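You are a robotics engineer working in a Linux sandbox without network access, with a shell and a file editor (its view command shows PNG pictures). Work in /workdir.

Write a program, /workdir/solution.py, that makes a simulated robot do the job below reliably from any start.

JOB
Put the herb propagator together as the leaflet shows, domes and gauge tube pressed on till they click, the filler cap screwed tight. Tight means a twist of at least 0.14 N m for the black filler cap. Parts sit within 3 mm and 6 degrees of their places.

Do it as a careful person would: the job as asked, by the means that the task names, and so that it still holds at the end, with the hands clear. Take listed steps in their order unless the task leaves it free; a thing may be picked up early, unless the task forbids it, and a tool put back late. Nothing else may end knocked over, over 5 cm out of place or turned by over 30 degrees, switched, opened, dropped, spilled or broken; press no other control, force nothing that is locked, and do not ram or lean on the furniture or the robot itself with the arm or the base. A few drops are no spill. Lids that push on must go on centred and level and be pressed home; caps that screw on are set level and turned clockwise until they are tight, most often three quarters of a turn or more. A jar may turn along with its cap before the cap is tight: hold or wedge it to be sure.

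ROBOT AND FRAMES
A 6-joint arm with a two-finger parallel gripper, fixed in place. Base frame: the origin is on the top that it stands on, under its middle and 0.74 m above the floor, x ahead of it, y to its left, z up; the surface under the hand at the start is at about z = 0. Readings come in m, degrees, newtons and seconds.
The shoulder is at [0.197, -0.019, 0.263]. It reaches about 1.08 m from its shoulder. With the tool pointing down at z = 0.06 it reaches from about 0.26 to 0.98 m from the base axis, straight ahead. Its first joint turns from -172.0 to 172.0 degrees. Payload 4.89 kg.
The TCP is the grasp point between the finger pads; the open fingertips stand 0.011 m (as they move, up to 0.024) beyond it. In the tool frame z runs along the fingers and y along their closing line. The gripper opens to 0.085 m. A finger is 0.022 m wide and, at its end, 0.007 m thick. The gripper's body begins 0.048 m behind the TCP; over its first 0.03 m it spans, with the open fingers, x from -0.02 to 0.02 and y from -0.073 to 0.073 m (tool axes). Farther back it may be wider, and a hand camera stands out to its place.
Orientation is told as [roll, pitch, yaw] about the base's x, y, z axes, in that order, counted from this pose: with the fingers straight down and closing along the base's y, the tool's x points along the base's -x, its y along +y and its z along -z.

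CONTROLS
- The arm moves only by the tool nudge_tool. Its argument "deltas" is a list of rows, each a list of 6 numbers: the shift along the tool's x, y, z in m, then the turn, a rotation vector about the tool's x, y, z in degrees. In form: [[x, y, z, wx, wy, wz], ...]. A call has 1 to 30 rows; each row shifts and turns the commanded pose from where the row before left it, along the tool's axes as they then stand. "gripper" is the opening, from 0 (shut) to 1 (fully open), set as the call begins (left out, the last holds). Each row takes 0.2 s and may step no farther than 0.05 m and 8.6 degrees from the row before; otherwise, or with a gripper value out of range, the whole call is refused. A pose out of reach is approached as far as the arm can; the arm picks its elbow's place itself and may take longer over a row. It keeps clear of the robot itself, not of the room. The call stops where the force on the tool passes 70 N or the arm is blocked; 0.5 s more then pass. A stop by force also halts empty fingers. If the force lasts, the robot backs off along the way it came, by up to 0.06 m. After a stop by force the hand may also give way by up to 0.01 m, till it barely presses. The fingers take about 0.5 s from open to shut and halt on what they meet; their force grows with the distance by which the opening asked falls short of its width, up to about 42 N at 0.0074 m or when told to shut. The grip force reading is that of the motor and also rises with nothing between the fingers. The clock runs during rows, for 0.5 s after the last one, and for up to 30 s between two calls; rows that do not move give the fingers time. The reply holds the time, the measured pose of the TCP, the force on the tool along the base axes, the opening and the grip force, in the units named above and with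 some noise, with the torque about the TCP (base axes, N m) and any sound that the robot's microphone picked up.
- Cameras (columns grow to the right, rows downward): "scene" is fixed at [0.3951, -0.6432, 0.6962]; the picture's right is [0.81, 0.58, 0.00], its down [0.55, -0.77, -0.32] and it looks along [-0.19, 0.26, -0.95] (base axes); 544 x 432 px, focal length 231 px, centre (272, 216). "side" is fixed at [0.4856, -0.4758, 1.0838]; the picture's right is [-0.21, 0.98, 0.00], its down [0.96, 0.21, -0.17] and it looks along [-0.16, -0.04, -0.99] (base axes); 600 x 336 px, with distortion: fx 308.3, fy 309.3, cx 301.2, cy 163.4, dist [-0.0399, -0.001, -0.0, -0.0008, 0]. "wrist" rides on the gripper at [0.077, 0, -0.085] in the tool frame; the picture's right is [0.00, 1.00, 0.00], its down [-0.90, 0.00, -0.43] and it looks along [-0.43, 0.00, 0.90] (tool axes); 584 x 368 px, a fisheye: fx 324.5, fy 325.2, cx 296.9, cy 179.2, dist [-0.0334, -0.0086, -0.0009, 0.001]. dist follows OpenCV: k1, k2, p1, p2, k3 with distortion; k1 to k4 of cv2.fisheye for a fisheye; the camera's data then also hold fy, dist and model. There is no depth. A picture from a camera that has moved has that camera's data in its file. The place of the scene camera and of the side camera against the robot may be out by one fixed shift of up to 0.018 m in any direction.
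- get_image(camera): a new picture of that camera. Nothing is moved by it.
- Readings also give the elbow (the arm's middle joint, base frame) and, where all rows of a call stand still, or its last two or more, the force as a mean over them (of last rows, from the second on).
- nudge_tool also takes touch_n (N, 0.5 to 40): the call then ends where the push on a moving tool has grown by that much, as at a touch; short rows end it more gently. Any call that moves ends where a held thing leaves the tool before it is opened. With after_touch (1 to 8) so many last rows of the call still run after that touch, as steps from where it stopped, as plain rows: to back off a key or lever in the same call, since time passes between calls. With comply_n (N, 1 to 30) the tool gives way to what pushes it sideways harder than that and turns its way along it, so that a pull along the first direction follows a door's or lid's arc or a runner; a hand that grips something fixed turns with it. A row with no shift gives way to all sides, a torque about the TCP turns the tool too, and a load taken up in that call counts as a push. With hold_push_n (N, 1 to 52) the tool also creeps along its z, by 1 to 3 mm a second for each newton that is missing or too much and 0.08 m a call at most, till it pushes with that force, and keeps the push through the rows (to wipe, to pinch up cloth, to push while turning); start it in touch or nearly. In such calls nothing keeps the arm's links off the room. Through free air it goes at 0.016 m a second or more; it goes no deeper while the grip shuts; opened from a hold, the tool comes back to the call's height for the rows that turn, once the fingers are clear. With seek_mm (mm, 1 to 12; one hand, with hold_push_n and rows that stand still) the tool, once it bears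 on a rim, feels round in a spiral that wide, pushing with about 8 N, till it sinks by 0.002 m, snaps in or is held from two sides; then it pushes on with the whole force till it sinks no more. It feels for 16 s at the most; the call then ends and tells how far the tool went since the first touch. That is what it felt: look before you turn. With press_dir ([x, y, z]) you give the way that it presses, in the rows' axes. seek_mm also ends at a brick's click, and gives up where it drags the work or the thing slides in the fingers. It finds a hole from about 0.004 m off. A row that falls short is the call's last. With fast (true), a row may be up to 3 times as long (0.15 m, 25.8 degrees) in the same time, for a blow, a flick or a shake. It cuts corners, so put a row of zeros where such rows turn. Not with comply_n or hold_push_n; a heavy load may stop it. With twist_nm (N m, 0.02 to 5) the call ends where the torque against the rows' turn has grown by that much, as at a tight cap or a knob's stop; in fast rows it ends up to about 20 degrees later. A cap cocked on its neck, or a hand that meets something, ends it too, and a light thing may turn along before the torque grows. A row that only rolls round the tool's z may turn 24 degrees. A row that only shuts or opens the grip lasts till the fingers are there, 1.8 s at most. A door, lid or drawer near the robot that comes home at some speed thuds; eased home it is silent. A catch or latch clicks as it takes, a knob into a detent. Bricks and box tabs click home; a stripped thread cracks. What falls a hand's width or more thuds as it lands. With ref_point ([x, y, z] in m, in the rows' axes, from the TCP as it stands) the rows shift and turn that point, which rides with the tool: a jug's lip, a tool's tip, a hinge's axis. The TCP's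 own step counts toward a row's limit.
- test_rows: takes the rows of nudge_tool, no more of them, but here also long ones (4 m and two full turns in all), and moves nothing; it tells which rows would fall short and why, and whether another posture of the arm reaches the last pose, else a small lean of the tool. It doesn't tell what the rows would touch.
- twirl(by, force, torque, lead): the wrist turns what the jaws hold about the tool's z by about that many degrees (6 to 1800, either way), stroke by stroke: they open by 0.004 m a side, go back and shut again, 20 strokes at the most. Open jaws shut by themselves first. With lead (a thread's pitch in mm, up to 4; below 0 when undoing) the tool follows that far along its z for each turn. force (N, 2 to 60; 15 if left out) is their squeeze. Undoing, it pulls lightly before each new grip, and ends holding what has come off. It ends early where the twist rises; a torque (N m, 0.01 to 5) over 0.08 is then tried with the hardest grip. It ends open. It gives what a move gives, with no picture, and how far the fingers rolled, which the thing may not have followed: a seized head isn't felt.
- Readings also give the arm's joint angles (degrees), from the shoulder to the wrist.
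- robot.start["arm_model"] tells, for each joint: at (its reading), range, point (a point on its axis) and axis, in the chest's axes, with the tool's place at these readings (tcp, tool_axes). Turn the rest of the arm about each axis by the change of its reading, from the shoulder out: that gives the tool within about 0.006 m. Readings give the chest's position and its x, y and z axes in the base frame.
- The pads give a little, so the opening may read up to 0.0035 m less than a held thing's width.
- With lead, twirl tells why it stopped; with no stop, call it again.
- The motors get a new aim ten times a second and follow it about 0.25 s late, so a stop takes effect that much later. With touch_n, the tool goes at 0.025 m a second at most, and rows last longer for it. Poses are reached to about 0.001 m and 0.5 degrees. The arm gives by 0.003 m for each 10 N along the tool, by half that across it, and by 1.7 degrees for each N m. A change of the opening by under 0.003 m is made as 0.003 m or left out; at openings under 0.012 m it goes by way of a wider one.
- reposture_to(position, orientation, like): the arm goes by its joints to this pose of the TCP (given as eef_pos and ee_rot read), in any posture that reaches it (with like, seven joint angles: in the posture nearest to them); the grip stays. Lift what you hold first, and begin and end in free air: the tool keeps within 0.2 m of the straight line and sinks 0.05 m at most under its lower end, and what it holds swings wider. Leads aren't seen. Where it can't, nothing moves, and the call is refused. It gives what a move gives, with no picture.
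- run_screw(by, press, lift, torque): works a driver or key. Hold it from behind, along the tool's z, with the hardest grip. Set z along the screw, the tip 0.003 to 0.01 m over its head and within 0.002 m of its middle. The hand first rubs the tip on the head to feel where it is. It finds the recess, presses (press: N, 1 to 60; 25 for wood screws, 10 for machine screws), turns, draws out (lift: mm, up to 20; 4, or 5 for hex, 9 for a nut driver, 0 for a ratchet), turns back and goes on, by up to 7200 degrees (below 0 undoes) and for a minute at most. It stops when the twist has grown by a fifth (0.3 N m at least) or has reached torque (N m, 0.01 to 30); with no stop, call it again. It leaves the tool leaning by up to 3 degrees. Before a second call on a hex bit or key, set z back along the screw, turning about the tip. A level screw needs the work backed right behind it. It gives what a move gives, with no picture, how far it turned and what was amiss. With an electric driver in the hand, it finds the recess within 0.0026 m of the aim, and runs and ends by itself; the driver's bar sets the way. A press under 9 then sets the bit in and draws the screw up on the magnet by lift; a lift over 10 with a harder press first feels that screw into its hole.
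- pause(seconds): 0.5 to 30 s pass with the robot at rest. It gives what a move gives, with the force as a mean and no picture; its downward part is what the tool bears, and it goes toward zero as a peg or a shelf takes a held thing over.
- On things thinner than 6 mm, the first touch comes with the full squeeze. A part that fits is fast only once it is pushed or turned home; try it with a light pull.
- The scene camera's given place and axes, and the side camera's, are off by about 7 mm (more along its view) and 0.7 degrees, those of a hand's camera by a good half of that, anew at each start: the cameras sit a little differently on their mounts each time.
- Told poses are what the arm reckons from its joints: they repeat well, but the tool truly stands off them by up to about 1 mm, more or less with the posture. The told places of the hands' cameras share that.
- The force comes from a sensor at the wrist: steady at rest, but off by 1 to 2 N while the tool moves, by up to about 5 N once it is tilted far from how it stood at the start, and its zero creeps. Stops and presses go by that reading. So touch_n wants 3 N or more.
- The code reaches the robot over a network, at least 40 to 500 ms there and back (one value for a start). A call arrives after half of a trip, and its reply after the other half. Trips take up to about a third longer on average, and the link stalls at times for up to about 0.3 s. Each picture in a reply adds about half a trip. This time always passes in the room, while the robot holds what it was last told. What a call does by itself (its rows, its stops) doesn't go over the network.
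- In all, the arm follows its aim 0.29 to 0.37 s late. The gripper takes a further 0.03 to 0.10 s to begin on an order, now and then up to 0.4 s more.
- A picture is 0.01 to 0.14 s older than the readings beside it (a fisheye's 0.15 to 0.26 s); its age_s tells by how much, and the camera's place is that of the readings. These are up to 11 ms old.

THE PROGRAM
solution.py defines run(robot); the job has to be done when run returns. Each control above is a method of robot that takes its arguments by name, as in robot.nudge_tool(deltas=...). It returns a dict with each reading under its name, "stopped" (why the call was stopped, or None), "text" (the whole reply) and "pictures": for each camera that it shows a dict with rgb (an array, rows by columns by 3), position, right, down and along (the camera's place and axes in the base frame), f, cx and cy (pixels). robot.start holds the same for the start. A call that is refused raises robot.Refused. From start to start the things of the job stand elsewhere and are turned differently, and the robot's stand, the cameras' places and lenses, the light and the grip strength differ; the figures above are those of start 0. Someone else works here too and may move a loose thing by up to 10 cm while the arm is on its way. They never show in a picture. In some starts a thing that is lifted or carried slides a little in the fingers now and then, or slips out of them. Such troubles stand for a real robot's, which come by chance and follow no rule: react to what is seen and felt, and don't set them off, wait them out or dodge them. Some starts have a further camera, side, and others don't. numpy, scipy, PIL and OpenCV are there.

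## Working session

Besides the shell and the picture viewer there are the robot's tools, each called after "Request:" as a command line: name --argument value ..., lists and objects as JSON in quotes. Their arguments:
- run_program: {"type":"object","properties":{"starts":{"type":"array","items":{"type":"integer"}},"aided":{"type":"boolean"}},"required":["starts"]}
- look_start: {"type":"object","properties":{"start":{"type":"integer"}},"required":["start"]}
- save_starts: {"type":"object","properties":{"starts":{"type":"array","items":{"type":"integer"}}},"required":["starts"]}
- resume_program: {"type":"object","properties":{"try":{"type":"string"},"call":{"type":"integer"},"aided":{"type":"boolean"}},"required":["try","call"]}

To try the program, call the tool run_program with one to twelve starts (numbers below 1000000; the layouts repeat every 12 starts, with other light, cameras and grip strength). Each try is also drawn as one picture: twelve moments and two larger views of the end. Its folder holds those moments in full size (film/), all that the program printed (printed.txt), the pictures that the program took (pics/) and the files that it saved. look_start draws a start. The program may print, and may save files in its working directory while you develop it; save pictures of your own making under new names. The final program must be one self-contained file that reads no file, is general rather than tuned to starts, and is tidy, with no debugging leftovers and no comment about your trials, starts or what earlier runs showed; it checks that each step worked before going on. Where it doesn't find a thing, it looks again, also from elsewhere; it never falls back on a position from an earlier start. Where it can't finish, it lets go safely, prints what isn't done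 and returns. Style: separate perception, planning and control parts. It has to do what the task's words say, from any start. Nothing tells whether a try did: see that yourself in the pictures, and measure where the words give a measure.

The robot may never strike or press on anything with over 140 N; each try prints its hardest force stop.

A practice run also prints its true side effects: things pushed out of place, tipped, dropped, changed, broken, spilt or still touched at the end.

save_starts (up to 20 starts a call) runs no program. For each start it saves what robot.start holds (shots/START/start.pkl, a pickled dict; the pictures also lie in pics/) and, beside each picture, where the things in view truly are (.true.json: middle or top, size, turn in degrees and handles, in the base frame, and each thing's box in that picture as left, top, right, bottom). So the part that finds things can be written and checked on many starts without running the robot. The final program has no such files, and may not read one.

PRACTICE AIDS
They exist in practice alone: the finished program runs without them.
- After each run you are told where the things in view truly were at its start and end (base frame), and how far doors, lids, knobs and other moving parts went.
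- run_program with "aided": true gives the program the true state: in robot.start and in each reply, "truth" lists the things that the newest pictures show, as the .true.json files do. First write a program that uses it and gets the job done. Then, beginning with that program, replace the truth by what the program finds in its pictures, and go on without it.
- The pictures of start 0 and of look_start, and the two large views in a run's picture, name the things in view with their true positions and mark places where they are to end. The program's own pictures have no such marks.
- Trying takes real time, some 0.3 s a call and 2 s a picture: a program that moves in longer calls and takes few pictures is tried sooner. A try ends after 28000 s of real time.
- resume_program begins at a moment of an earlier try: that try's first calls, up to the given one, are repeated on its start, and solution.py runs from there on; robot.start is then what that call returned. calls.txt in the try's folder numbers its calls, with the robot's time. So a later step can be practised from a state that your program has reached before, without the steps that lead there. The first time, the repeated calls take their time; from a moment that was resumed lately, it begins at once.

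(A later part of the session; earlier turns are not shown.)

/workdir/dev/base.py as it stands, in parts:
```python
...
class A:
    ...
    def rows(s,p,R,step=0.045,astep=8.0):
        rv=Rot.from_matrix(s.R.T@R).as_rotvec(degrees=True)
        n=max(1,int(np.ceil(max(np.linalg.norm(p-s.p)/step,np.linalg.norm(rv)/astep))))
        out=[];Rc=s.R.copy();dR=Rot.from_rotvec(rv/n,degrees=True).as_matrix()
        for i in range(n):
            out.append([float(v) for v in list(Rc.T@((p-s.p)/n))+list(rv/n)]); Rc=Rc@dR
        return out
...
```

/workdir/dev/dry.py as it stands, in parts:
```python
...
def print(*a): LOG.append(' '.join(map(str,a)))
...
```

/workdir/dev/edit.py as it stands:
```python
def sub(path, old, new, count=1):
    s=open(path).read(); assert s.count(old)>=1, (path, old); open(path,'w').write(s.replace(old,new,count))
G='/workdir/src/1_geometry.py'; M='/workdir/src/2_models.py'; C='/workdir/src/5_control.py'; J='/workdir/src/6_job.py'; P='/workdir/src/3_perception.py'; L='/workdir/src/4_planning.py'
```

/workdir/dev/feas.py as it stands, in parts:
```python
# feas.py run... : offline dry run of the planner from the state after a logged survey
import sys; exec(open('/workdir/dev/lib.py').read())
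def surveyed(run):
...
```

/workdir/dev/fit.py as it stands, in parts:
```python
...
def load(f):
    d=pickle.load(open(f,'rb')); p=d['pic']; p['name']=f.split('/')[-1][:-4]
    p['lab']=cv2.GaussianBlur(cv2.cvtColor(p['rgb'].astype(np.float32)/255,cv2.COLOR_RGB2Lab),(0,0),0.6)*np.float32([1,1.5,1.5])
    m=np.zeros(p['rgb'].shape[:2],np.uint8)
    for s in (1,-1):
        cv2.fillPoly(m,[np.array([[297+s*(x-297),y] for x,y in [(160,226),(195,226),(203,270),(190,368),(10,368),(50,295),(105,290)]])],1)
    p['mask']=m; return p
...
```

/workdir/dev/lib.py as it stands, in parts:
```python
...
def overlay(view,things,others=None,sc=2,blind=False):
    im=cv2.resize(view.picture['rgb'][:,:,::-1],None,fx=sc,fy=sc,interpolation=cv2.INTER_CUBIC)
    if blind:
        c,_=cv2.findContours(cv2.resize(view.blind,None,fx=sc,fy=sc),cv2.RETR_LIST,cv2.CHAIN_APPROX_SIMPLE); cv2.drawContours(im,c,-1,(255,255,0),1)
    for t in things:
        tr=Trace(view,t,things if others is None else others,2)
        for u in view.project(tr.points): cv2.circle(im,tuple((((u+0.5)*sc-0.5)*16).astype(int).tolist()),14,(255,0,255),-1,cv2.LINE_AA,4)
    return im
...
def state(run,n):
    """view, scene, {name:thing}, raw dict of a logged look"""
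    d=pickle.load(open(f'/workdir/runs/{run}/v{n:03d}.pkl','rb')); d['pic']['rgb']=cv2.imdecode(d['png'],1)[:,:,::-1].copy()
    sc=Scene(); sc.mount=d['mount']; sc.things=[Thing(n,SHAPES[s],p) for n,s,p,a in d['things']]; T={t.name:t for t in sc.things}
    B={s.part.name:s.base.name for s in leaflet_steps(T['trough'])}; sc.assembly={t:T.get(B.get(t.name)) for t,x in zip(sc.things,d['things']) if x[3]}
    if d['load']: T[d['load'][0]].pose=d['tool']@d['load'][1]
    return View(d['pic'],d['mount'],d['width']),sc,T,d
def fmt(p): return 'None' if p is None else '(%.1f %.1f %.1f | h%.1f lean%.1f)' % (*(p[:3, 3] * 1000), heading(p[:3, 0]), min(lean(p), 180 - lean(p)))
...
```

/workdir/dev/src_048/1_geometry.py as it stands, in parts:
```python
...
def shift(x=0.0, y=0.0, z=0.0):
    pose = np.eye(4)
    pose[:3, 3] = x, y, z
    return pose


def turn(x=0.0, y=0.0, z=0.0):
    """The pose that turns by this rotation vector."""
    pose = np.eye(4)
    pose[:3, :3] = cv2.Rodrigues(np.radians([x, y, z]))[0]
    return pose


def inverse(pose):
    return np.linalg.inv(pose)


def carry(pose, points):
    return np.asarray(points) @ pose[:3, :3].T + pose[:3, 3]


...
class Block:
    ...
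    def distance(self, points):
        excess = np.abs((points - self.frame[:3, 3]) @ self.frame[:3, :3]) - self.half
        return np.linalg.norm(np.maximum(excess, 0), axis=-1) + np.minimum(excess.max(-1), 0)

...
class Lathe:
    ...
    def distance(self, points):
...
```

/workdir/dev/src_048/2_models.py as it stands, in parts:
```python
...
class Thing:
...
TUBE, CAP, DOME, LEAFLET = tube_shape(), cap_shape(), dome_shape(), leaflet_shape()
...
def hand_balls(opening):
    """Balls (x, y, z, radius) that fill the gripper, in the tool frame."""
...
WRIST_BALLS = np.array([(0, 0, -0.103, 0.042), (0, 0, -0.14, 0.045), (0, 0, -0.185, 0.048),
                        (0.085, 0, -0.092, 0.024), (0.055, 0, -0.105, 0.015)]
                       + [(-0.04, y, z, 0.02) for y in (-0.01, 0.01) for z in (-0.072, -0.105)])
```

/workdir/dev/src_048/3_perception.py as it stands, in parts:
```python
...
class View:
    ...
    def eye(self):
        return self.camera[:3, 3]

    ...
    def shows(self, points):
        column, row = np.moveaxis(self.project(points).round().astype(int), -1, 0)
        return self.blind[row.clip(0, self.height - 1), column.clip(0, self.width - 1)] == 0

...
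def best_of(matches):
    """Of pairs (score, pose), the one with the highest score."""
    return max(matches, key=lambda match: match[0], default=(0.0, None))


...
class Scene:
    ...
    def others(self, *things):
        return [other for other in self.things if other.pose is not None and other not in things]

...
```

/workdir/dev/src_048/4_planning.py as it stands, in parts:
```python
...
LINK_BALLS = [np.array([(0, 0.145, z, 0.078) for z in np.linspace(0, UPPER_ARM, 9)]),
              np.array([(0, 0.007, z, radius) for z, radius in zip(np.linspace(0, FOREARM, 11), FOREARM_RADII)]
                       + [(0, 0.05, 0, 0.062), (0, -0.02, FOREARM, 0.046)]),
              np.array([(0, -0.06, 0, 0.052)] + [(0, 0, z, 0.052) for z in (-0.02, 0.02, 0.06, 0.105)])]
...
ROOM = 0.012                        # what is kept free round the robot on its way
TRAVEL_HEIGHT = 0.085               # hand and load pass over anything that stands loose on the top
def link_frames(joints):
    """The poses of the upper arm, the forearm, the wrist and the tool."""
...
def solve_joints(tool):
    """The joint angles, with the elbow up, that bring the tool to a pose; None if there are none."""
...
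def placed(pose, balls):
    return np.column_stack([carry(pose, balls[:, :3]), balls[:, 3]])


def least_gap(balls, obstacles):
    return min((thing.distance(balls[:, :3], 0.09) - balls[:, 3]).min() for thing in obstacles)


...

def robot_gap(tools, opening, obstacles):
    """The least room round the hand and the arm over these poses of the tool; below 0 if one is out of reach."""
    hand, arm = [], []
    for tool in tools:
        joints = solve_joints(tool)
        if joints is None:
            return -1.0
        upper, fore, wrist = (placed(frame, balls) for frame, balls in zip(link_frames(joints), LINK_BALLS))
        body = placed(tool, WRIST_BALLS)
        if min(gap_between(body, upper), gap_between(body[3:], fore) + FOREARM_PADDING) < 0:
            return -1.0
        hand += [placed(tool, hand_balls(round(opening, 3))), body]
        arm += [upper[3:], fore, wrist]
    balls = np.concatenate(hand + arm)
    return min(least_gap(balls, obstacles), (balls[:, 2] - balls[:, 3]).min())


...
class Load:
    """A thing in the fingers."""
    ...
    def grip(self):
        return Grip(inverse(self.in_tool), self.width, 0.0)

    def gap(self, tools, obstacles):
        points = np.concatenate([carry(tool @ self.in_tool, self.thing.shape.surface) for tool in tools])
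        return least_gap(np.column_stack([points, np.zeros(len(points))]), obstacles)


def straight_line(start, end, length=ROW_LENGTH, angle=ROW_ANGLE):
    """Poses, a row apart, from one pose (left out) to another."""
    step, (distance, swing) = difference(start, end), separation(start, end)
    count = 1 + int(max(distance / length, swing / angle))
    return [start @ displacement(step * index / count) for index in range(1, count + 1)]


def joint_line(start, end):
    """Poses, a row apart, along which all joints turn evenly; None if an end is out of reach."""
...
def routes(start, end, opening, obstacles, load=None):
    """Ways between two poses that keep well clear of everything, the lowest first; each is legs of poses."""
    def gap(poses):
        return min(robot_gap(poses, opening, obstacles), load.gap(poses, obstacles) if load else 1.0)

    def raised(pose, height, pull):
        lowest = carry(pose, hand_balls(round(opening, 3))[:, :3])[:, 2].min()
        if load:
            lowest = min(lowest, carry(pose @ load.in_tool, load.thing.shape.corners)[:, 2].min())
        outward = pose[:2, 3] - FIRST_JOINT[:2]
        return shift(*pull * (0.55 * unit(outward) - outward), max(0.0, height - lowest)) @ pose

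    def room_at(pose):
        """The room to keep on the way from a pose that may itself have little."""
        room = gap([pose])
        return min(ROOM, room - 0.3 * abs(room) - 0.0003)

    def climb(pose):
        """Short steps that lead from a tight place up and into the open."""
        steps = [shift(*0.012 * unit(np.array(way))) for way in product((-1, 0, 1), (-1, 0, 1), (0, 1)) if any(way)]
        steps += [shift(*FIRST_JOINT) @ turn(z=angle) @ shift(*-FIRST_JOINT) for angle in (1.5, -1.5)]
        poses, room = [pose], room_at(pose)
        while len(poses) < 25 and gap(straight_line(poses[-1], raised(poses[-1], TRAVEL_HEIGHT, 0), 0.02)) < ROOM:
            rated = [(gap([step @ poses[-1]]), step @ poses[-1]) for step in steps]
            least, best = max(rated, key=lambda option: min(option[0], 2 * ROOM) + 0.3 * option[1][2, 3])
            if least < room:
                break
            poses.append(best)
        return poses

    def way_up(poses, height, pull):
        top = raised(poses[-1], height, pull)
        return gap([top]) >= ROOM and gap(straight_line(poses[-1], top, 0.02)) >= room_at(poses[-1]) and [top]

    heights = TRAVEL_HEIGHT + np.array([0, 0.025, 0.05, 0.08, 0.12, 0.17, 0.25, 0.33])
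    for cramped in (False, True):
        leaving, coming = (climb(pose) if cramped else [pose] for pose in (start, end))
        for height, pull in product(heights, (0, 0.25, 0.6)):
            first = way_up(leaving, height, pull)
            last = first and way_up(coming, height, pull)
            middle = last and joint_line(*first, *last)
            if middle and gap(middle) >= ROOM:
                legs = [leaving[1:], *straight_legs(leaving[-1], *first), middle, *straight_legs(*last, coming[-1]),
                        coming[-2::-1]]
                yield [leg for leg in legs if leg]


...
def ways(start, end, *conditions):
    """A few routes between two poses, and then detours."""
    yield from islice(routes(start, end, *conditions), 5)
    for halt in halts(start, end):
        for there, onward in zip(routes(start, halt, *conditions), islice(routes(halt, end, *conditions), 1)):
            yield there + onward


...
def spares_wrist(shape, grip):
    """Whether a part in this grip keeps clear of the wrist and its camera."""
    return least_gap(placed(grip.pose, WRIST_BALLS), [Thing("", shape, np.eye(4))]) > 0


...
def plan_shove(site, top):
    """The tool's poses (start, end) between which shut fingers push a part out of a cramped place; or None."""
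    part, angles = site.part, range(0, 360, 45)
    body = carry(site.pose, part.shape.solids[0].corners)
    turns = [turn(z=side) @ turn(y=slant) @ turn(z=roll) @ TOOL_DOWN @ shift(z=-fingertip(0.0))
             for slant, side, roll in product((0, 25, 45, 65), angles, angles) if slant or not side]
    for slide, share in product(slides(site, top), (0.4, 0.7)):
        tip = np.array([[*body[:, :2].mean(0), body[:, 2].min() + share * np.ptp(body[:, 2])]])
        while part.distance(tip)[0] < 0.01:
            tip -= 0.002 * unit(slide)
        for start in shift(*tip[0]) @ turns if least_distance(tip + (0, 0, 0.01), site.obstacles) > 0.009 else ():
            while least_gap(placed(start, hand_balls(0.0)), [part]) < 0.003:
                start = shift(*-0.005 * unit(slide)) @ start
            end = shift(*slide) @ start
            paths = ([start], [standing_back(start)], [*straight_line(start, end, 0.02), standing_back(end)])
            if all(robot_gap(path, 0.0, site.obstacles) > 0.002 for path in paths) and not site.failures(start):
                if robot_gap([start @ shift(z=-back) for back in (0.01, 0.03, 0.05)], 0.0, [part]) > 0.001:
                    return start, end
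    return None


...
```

View /workdir/dev/a.png

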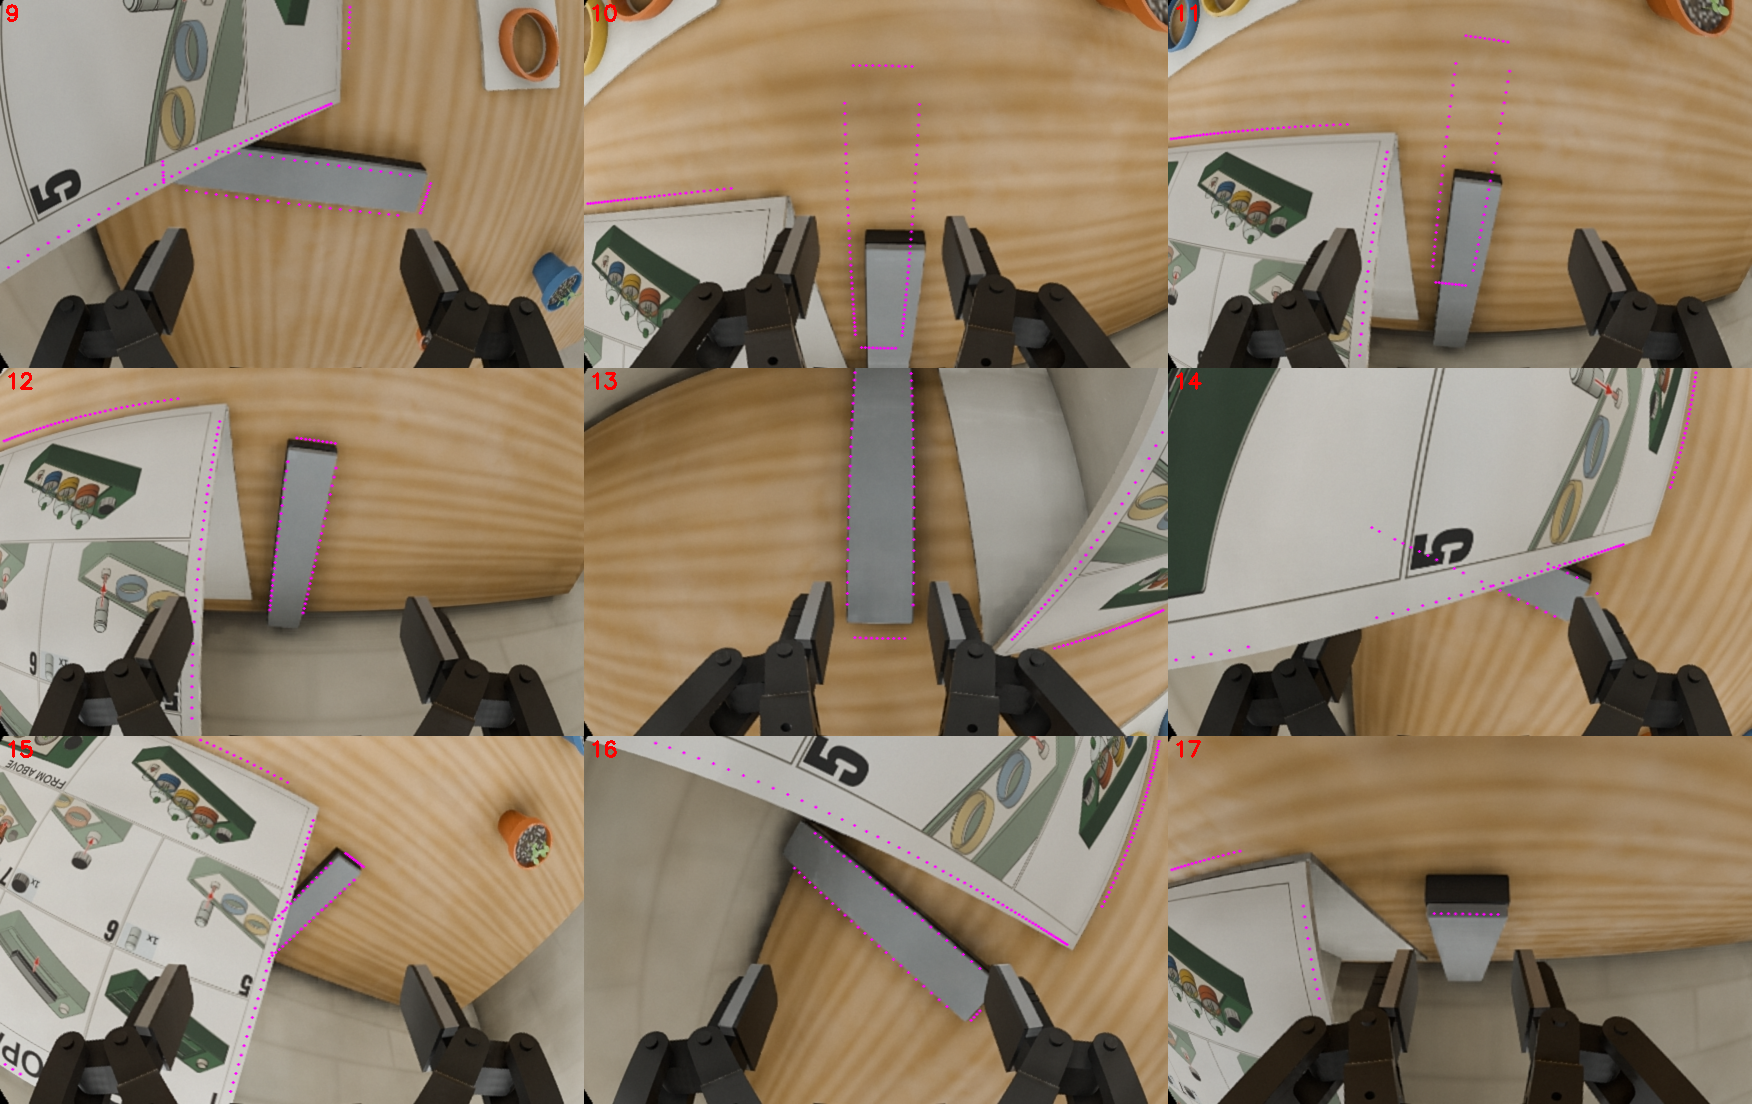

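```bash
cd /workdir && python3 - <<'E'
exec(open('/workdir/dev/lib.py').read())
import glob
N=len(glob.glob('runs/048_start102/v*.pkl')); ims=[]; rows=[]
for n in range(9,N+1):
    v,sc,T,d=state('048_start102',n)
    L=T['leaflet']; c=carry(L.pose,[(0,-0.21,0),(0,0.21,0)])
    s=v.shows(c)
    if s.any(): rows.append(n)
print(N,rows)
pick=[rows[i] for i in np.linspace(0,len(rows)-1,12).round().astype(int)]
for n in pick:
    v,sc,T,d=state('048_start102',n)
    im=overlay(v,[T['leaflet']],sc.others(),sc=1); cv2.putText(im,str(n),(5,20),0,0.7,(0,0,255),2); ims.append(im)
cv2.imwrite('dev/a.png',np.vstack([np.hstack(ims[i:i+3]) for i in (0,3,6,9)]))
E
```

```text
101 [9, 10, 11, 12, 14, 15, 16, 17, 18, 19, 30, 31, 32, 34, 35, 36, 37, 38, 41, 42, 43, 48, 49, 50, 57, 61, 64, 65, 66, 67, 74, 80, 82, 83, 84, 85, 86, 87, 88, 89, 90, 91, 94, 95, 96, 97, 98, 99, 101]
```

View /workdir/dev/a.png

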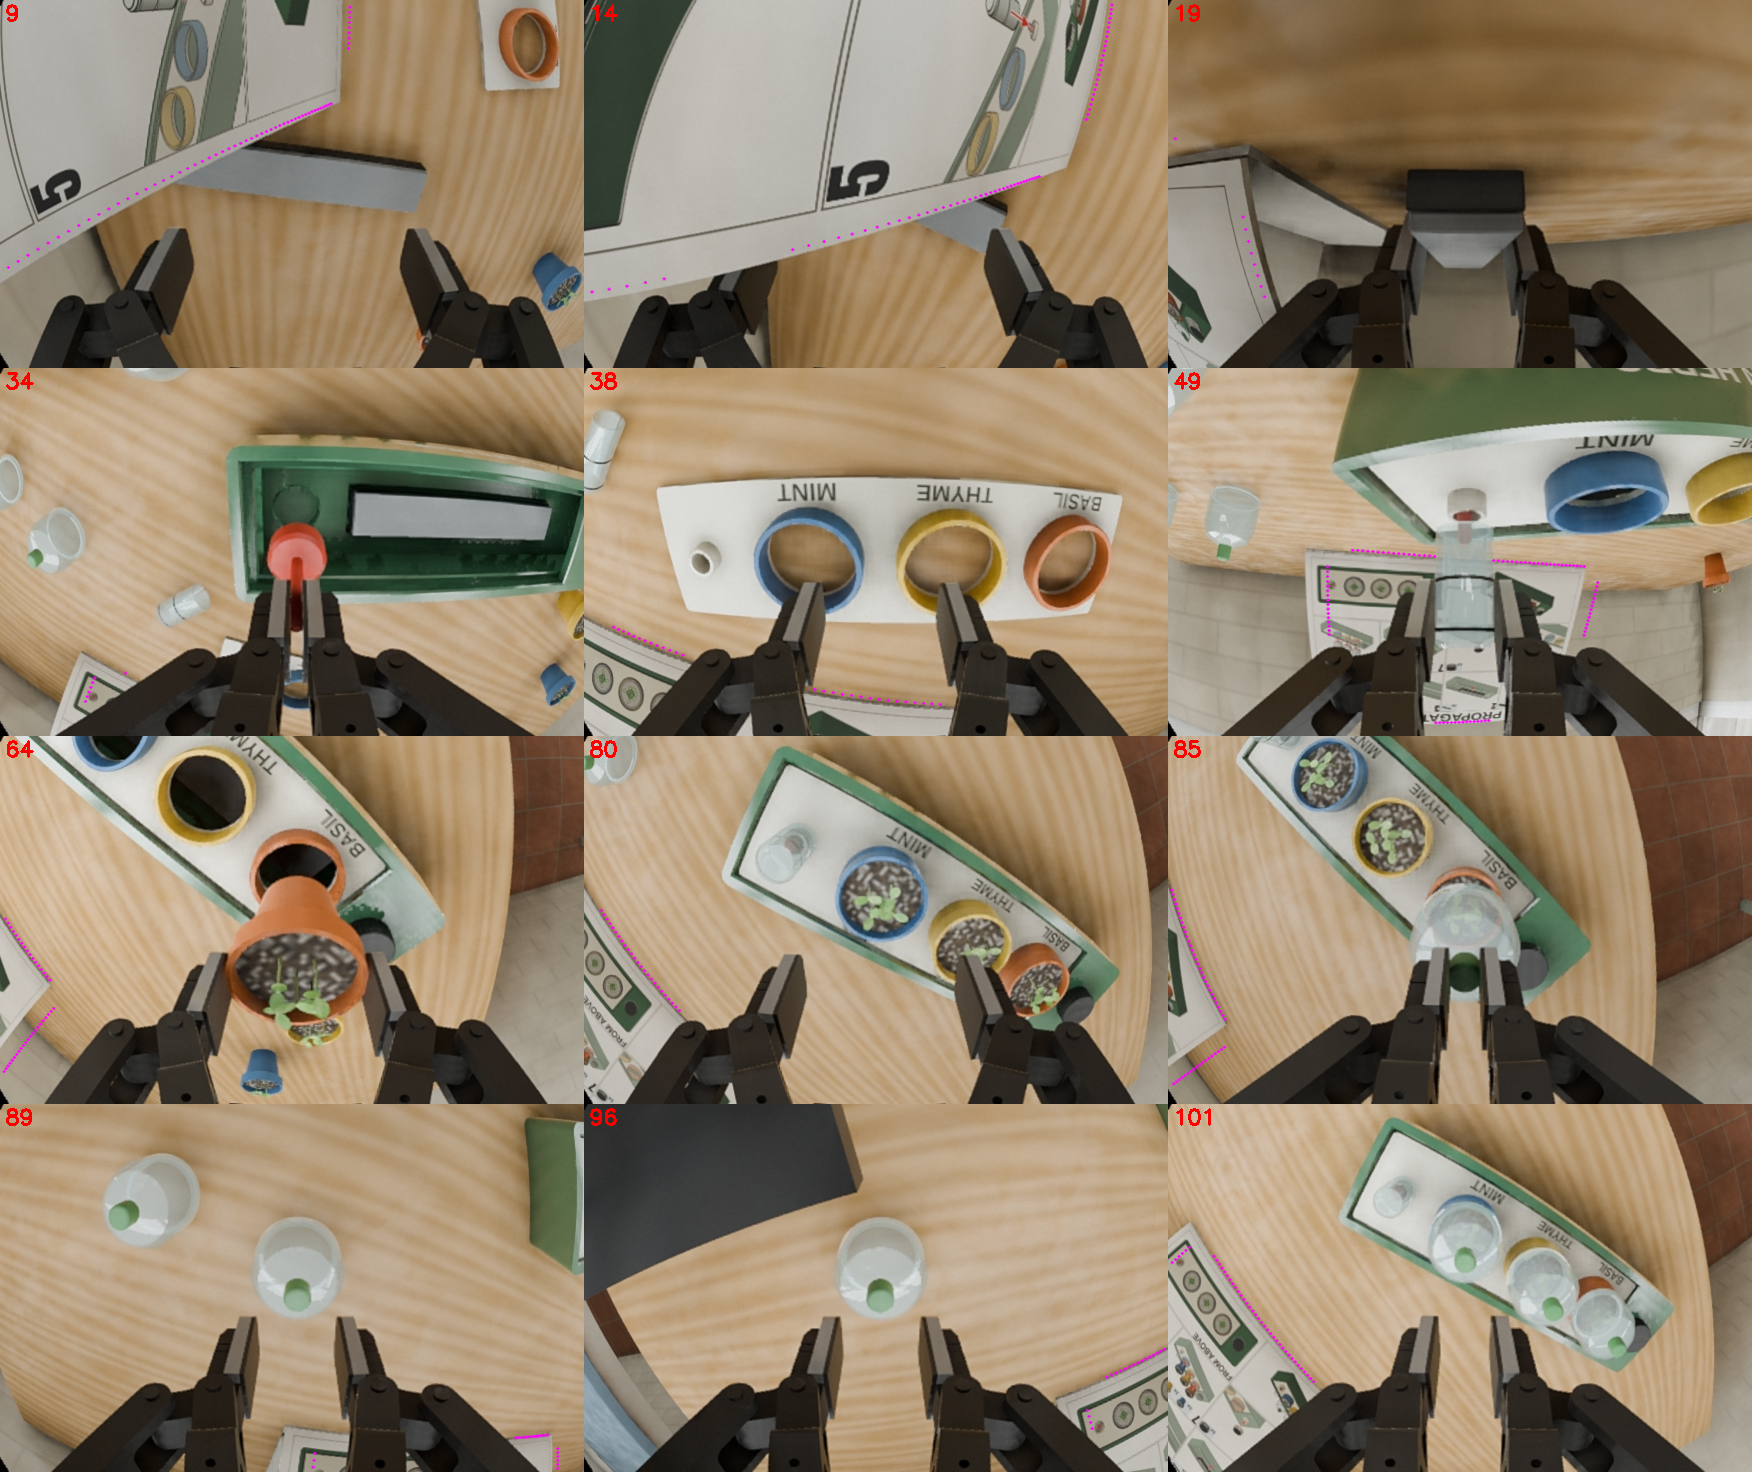

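```bash
cd /workdir && python3 - <<'E'
exec(open('/workdir/dev/lib.py').read())
v,sc,T,d=state('048_start102',19)
w=T['wick bar']; load=Load(w,d['load'][1],0.034); obs=sc.others(w)
start=d['tool']
v2,sc2,T2,d2=state('048_start102',20)
endp=T2['wick bar'].pose
print(fmt(start),fmt(w.pose),fmt(endp))
end=shift(z=.03)@endp@inverse(load.in_tool); print(fmt(end))
L=Thing('leaflet',LEAFLET,shift(.52,-.4665)@turn(z=90))
for k,legs in enumerate(islice(ways(start,end,.034,obs,load),1)):
    print([len(l) for l in legs]); prev=start
    for p in chain(*legs):
        fine=straight_line(prev,p,0.008,2); prev=p
        j=solve_joints(p); fr=link_frames(j); up,fo,wr=(placed(f,b) for f,b in zip(fr,LINK_BALLS))
        g=lambda b:1000*least_gap(b,[L])
        print(fmt(p),j.round(0),'hand %.0f body %.0f wrist %.0f fore %.0f load %.0f fine %.0f'%(g(placed(p,hand_balls(.034))),g(placed(p,WRIST_BALLS)),g(wr),g(fo),1000*load.gap([p],[L]),1000*min(load.gap(fine,[L]),robot_gap(fine,.034,[L]))))
E
ls runs/048_start102/film
```

```text
(781.5 -527.6 27.7 | h83.0 lean45.3) (773.0 -596.7 0.4 | h83.0 lean0.3) (485.9 25.9 0.2 | h44.9 lean0.5)
(535.4 74.9 57.4 | h45.1 lean45.4)
[12, 15, 11]
(775.7 -523.4 55.6 | h83.0 lean45.3) [-35.  69.  57. 151. 129.  53.] hand 2 body 35 wrist 45 fore 37 load 12 fine -0
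(769.9 -519.1 83.6 | h83.0 lean45.3) [-35.  66.  59. 151. 129.  53.] hand 9 body 45 wrist 51 fore 57 load 6 fine 5
(764.2 -514.9 111.5 | h83.0 lean45.3) [-35.  62.  62. 150. 129.  53.] hand 5 body 59 wrist 44 fore 54 load 0 fine 0
(758.4 -510.7 139.4 | h83.0 lean45.3) [-35.  59.  64. 148. 129.  53.] hand 9 body 74 wrist 38 fore 48 load -6 fine -6
(752.6 -506.5 167.3 | h83.0 lean45.3) [-35.  56.  65. 147. 129.  53.] hand 26 body 91 wrist 50 fore 69 load -11 fine -11
(746.8 -502.2 195.3 | h83.0 lean45.3) [-35.  53.  67. 145. 129.  53.] hand 44 body 51 wrist 63 fore 57 load -17 fine -17
(741.0 -498.0 223.2 | h83.0 lean45.3) [-35.  50.  68. 143. 129.  53.] hand 61 body 65 wrist 78 fore 41 load -23 fine -23
(735.2 -493.8 251.1 | h83.0 lean45.3) [-35.  47.  69. 141. 129.  53.] hand 78 body 46 wrist 52 fore 29 load -6 fine -24
(729.5 -489.5 279.0 | h83.0 lean45.3) [-35.  45.  69. 139. 129.  53.] hand 86 body 63 wrist 72 fore 28 load 4 fine -1
(723.7 -485.3 307.0 | h83.0 lean45.3) [-35.  42.  69. 137. 129.  53.] hand 84 body 52 wrist 93 fore 40 load 16 fine 5
(717.9 -481.1 334.9 | h83.0 lean45.3) [-35.  40.  69. 134. 129.  53.] hand 83 body 70 wrist 115 fore 64 load 44 fine 23
(712.1 -476.9 362.8 | h83.0 lean45.3) [-35.  38.  68. 131. 129.  53.] hand 84 body 88 wrist 137 fore 89 load 72 fine 51
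(723.7 -435.3 356.1 | h80.4 lean42.7) [-32.  37.  69. 127. 128.  60.] hand 84 body 105 wrist 163 fore 112 load 61 fine 61
(731.8 -392.7 350.0 | h78.0 lean40.3) [-29.  36.  69. 122. 127.  66.] hand 83 body 122 wrist 190 fore 136 load 78 fine 62
(736.2 -349.6 344.5 | h75.7 lean38.2) [-27.  35.  70. 117. 126.  73.] hand 86 body 141 wrist 217 fore 161 load 90 fine 83
(736.9 -306.4 339.9 | h73.4 lean36.3) [-24.  34.  70. 112. 126.  79.] hand 98 body 162 wrist 244 fore 186 load 93 fine 86
(734.1 -263.7 336.2 | h71.2 lean34.9) [-21.  33.  71. 107. 125.  86.] hand 125 body 184 wrist 271 fore 211 load 91 fine 90
(727.7 -221.7 333.6 | h69.0 lean33.9) [-18.  32.  71. 103. 124.  93.] hand 154 body 209 wrist 298 fore 237 load 90 fine 90
(718.0 -180.7 332.0 | h66.7 lean33.3) [-16.  31.  72.  98. 123.  99.] hand 183 body 234 wrist 325 fore 262 load 92 fine 91
(705.2 -140.9 331.6 | h64.3 lean33.3) [-13.  30.  72.  93. 122. 106.] hand 212 body 260 wrist 351 fore 287 load 93 fine 90
(689.3 -102.6 332.4 | h61.9 lean33.8) [-10.  29.  73.  88. 121. 112.] hand 237 body 285 wrist 378 fore 311 load 98 fine 90
(670.6 -66.1 334.5 | h59.4 lean34.9) [ -7.  28.  73.  83. 120. 119.] hand 262 body 311 wrist 404 fore 335 load 128 fine 102
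(647.2 -28.1 338.3 | h56.6 lean36.5) [ -4.  27.  74.  78. 120. 126.] hand 290 body 340 wrist 432 fore 362 load 163 fine 133
(620.9 7.3 343.8 | h53.5 lean38.8) [ -1.  26.  74.  73. 119. 134.] hand 318 body 369 wrist 460 fore 388 load 201 fine 169
(592.2 40.0 351.1 | h50.1 lean41.4) [  2.  24.  75.  67. 118. 141.] hand 346 body 399 wrist 487 fore 413 load 240 fine 207
(561.4 69.8 360.1 | h46.3 lean44.5) [  5.  23.  75.  62. 117. 148.] hand 374 body 429 wrist 514 fore 439 load 280 fine 246
(552.4 77.6 362.9 | h45.1 lean45.4) [  6.  23.  76.  60. 116. 150.] hand 382 body 437 wrist 521 fore 446 load 291 fine 286
(550.8 77.4 335.2 | h45.1 lean45.4) [  6.  24.  79.  64. 116. 150.] hand 372 body 425 wrist 506 fore 431 load 282 fine 282
(549.3 77.1 307.4 | h45.1 lean45.4) [  6.  24.  82.  68. 116. 150.] hand 364 body 414 wrist 491 fore 416 load 273 fine 273
(547.7 76.9 279.6 | h45.1 lean45.4) [  6.  25.  85.  72. 116. 150.] hand 357 body 404 wrist 477 fore 402 load 266 fine 256
(546.2 76.6 251.8 | h45.1 lean45.4) [  6.  26.  88.  76. 116. 150.] hand 351 body 395 wrist 464 fore 389 load 261 fine 228
(544.6 76.4 224.1 | h45.1 lean45.4) [  6.  28.  90.  79. 116. 150.] hand 346 body 387 wrist 451 fore 376 load 257 fine 200
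(543.1 76.1 196.3 | h45.1 lean45.4) [  6.  30.  92.  83. 116. 150.] hand 343 body 380 wrist 440 fore 362 load 254 fine 172
(541.5 75.9 168.5 | h45.1 lean45.4) [  6.  31.  94.  87. 116. 150.] hand 341 body 375 wrist 429 fore 350 load 252 fine 145
(540.0 75.6 140.7 | h45.1 lean45.4) [  6.  34.  95.  90. 116. 150.] hand 340 body 370 wrist 419 fore 339 load 252 fine 117
(538.5 75.4 113.0 | h45.1 lean45.4) [  6.  36.  96.  94. 116. 150.] hand 340 body 366 wrist 410 fore 329 load 253 fine 89
(536.9 75.2 85.2 | h45.1 lean45.4) [  6.  38.  97.  97. 116. 150.] hand 342 body 364 wrist 402 fore 320 load 256 fine 61
(535.4 74.9 57.4 | h45.1 lean45.4) [  6.  41.  98. 100. 116. 150.] hand 344 body 363 wrist 395 fore 312 load 260 fine 33
00_0s.png
01_30s.png
02_76s.png
03_112s.png
04_148s.png
05_192s.png
06_259s.png
07_328s.png
08_411s.png
09_541s.png
10_706s.png
11_851s.png
```

```bash
cd /workdir && grep -n "least_gap\|robot_gap\|\.gap(" src/*.py dev/debug.py dev/drop.py | cut -c1-170 && PYTHONPATH=dev python3 - <<'E'
from edit import *
sub(L,'''def least_gap(balls, obstacles):
    return min((thing.distance(balls[:, :3], 0.09) - balls[:, 3]).min() for thing in obstacles)
''','''def gaps_to(balls, obstacles):
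    return np.array([(thing.distance(balls[:, :3], 0.09) - balls[:, 3]).min() for thing in obstacles])
''')
sub(L,'''def robot_gap(tools, opening, obstacles):
    """The least room round the hand and the arm over these poses of the tool; below 0 if one is out of reach."""
    hand, arm = [], []
    for tool in tools:
        joints = solve_joints(tool)
        if joints is None:
            return -1.0
''','''def robot_gaps(tools, opening, obstacles):
    """How near the robot comes to each obstacle and to the top at these poses; below 0 if one is out of reach."""
    hand, arm, blocked = [], [], np.full(len(obstacles) + 1, -1.0)
    for tool in tools:
        joints = solve_joints(tool)
        if joints is None:
            return blocked
''')
sub(L,'''FOREARM_PADDING) < 0:
            return -1.0
''','''FOREARM_PADDING) < 0:
            return blocked
''')
sub(L,'''    return min(least_gap(balls, obstacles), (balls[:, 2] - balls[:, 3]).min())
''','''    return np.r_[gaps_to(balls, obstacles), (balls[:, 2] - balls[:, 3]).min()]


def robot_gap(tools, opening, obstacles):
    return robot_gaps(tools, opening, obstacles).min()
''')
sub(L,'''    def gap(self, tools, obstacles):
        points = np.concatenate([carry(tool @ self.in_tool, self.thing.shape.surface) for tool in tools])
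        return least_gap(np.column_stack([points, np.zeros(len(points))]), obstacles)
''','''    def gaps(self, tools, obstacles):
        points = np.concatenate([carry(tool @ self.in_tool, self.thing.shape.surface) for tool in tools])
        return gaps_to(np.column_stack([points, np.zeros(len(points))]), obstacles)
''')
sub(L,'''    def gap(poses):
        return min(robot_gap(poses, opening, obstacles), load.gap(poses, obstacles) if load else 1.0)
''','''    def gaps(poses):
        return np.r_[robot_gaps(poses, opening, obstacles), load.gaps(poses, obstacles) if load else []]

    def is_clear(poses, room=ROOM):
        return (gaps(poses) >= room).all()
''')
sub(L,'''    def room_at(pose):
        """The room to keep on the way from a pose that may itself have little."""
        room = gap([pose])
        return min(ROOM, room - 0.3 * abs(room) - 0.0003)

    def climb(pose):
''','''    def room_at(pose, narrow):
        """The room to keep from each thing on the way from a pose; if narrow, only as much as from the nearest."""
        room = gaps([pose])
        room = np.minimum(ROOM, room - 0.3 * abs(room) - 0.0003)
        return np.minimum(room, max(room.min(), 0.001)) if narrow else room

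    def climb(pose, narrow):
''')
sub(L,'''        poses, room = [pose], room_at(pose)
        while len(poses) < 25 and gap(straight_line(poses[-1], raised(poses[-1], TRAVEL_HEIGHT, 0), 0.02)) < ROOM:
            rated = [(gap([step @ poses[-1]]), step @ poses[-1]) for step in steps]
            least, best = max(rated, key=lambda option: min(option[0], 2 * ROOM) + 0.3 * option[1][2, 3])
            if least < room:
                break
            poses.append(best)
        return poses

    def way_up(poses, height, pull):
        top = raised(poses[-1], height, pull)
        return gap([top]) >= ROOM and gap(straight_line(poses[-1], top, 0.02)) >= room_at(poses[-1]) and [top]
''','''        poses, room = [pose], room_at(pose, narrow)
        while len(poses) < 25 and not is_clear(straight_line(pose, raised(pose, TRAVEL_HEIGHT, 0), 0.02)):
            options = [(gaps([step @ pose]), step @ pose) for step in steps]
            _, pose = best_of((min(left.min(), 2 * ROOM) + 0.3 * there[2, 3], there)
                              for left, there in options if (left >= room).all())
            if pose is None:
                break
            poses.append(pose)
        return poses

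    def way_up(pose, height, pull, narrow):
        top = raised(pose, height, pull)
        return is_clear([top]) and is_clear(straight_line(pose, top, 0.02), room_at(pose, narrow)) and [top]
''')
sub(L,'''    for cramped in (False, True):
        leaving, coming = (climb(pose) if cramped else [pose] for pose in (start, end))
        for height, pull in product(heights, (0, 0.25, 0.6)):
            first = way_up(leaving, height, pull)
            last = first and way_up(coming, height, pull)
            middle = last and joint_line(*first, *last)
            if middle and gap(middle) >= ROOM:
''','''    for narrow, cramped in product((False, True), repeat=2):
        leaving, coming = (climb(pose, narrow) if cramped else [pose] for pose in (start, end))
        for height, pull in product(heights, (0, 0.25, 0.6)):
            first = way_up(leaving[-1], height, pull, narrow)
            last = first and way_up(coming[-1], height, pull, narrow)
            middle = last and joint_line(*first, *last)
            if middle and is_clear(middle):
''')
sub(L,'''    return least_gap(placed(grip.pose, WRIST_BALLS), [Thing("", shape, np.eye(4))]) > 0''','''    return gaps_to(placed(grip.pose, WRIST_BALLS), [Thing("", shape, np.eye(4))]).min() > 0''')
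sub(L,'''            while least_gap(placed(start, hand_balls(0.0)), [part]) < 0.003:''','''            while gaps_to(placed(start, hand_balls(0.0)), [part]).min() < 0.003:''')
E
grep -n "least_gap" src/*.py dev/*.py | cut -c1-120
python3 - <<'E'
exec(open('/workdir/dev/lib.py').read())
v,sc,T,d=state('048_start102',19)
w=T['wick bar']; load=Load(w,d['load'][1],0.034); obs=sc.others(w); start=d['tool']
v2,sc2,T2,d2=state('048_start102',20)
end=shift(z=.03)@T2['wick bar'].pose@inverse(load.in_tool)
L=Thing('leaflet',LEAFLET,shift(.52,-.4665)@turn(z=90)); t=time.time()
for k,legs in enumerate(islice(ways(start,end,.034,obs,load),3)):
    print([len(l) for l in legs],time.time()-t); prev=start; m=[]
    for p in chain(*legs):
        fine=straight_line(prev,p,0.008,2); prev=p; m.append((1000*load.gaps(fine,[L])[0],1000*robot_gaps(fine,.034,[L])[0]))
    print(np.array(m)[:14].round().T)
E
```

```text
src/4_planning.py:56:def least_gap(balls, obstacles):
src/4_planning.py:64:def robot_gap(tools, opening, obstacles):
src/4_planning.py:78:    return min(least_gap(balls, obstacles), (balls[:, 2] - balls[:, 3]).min())
src/4_planning.py:96:        return least_gap(np.column_stack([points, np.zeros(len(points))]), obstacles)
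src/4_planning.py:128:        return min(robot_gap(poses, opening, obstacles), load.gap(poses, obstacles) if load else 1.0)
src/4_planning.py:237:    return least_gap(placed(grip.pose, WRIST_BALLS), [Thing("", shape, np.eye(4))]) > 0
src/4_planning.py:296:            least = least if least < 0 else min(least, robot_gap(tools, breadth, self.obstacles))
src/4_planning.py:317:            gap = self.gap(tool, grip.width)
src/4_planning.py:350:            if top.bareness((x, y), 0.07) > 0.95 and robot_gap([hand], 0.05, obstacles) > ROOM:
src/4_planning.py:417:            while least_gap(placed(start, hand_balls(0.0)), [part]) < 0.003:
src/4_planning.py:421:            if all(robot_gap(path, 0.0, site.obstacles) > 0.002 for path in paths) and not site.failures(start):
src/4_planning.py:422:                if robot_gap([start @ shift(z=-back) for back in (0.01, 0.03, 0.05)], 0.0, [part]) > 0.001:
src/4_planning.py:441:        return hold and (grip in WICK_BY_SIDE or robot_gap(swivel(hold[1], site.pose), 0.04, site.obstacles) > 0)
src/4_planning.py:459:        if robot_gap([tool], FULL_OPENING, [part, *others]) > 0.015:
src/6_job.py:376:        if robot_gap([tool, self.tool_for(step.goal)], self.load.width, self.obstacles()) < -0.001:
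dev/debug.py:62:    part = site.part; DBG['grasped'] = None; log('  grasp', part.name, GRIPS[part.shape].index(grip), fmt(tool), 'gap%.1f' % (1000 * site.gap(tool, grip.w
dev/drop.py:11:        if robot_gap([to], job.load.width, job.obstacles()) > 0.003: arm.move(to)
dev/last_debug.py:874:def least_gap(balls, obstacles):
dev/last_debug.py:895:    return min(own, least_gap(balls, obstacles), (balls[:, 2] - balls[:, 3]).min())
dev/last_debug.py:911:        return least_gap(np.column_stack([points, np.zeros(len(points))]), obstacles)
dev/own.py:6:        r=[1000*min(least_gap(placed(g.pose@shift(z=-b),hand_balls(round(min(.085,g.width+room),3))),th) fo
dev/shv2.py:11:            while least_gap(placed(start, hand_balls(0.)), [part]) < 0.003: start = shift(*-0.005 * unit(
dev/why.py:10:            out+=[(least_gap(b,[o]),nm,ln,o.name) for o in ob]+[((b[:,2]-b[:,3]).min(),nm,ln,'table')]
[3, 4, 16, 4] 0.36299920082092285
[[ 23.  32.  32.  32.  32.  32.  32.  33.  33.  29.  29.  51.  83.  90.]
 [  5.  19.  26.  33.  36.  40.  46.  40.  21.  20.  46.  69.  95. 122.]]
[3, 5, 16, 5] 0.44777655601501465
[[ 23.  32.  32.  32.  32.  32.  32.  32.  33.  33.  31.  39.  66.  90.]
 [  5.  19.  26.  33.  36.  40.  46.  40.  33.  23.  34.  58.  85. 103.]]
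[3, 7, 16, 6] 0.542527437210083
[[23. 32. 32. 32. 32. 32. 32. 32. 32. 32. 33. 33. 35. 55.]
 [ 5. 19. 26. 32. 35. 39. 44. 44. 39. 32. 20. 32. 57. 83.]]
```

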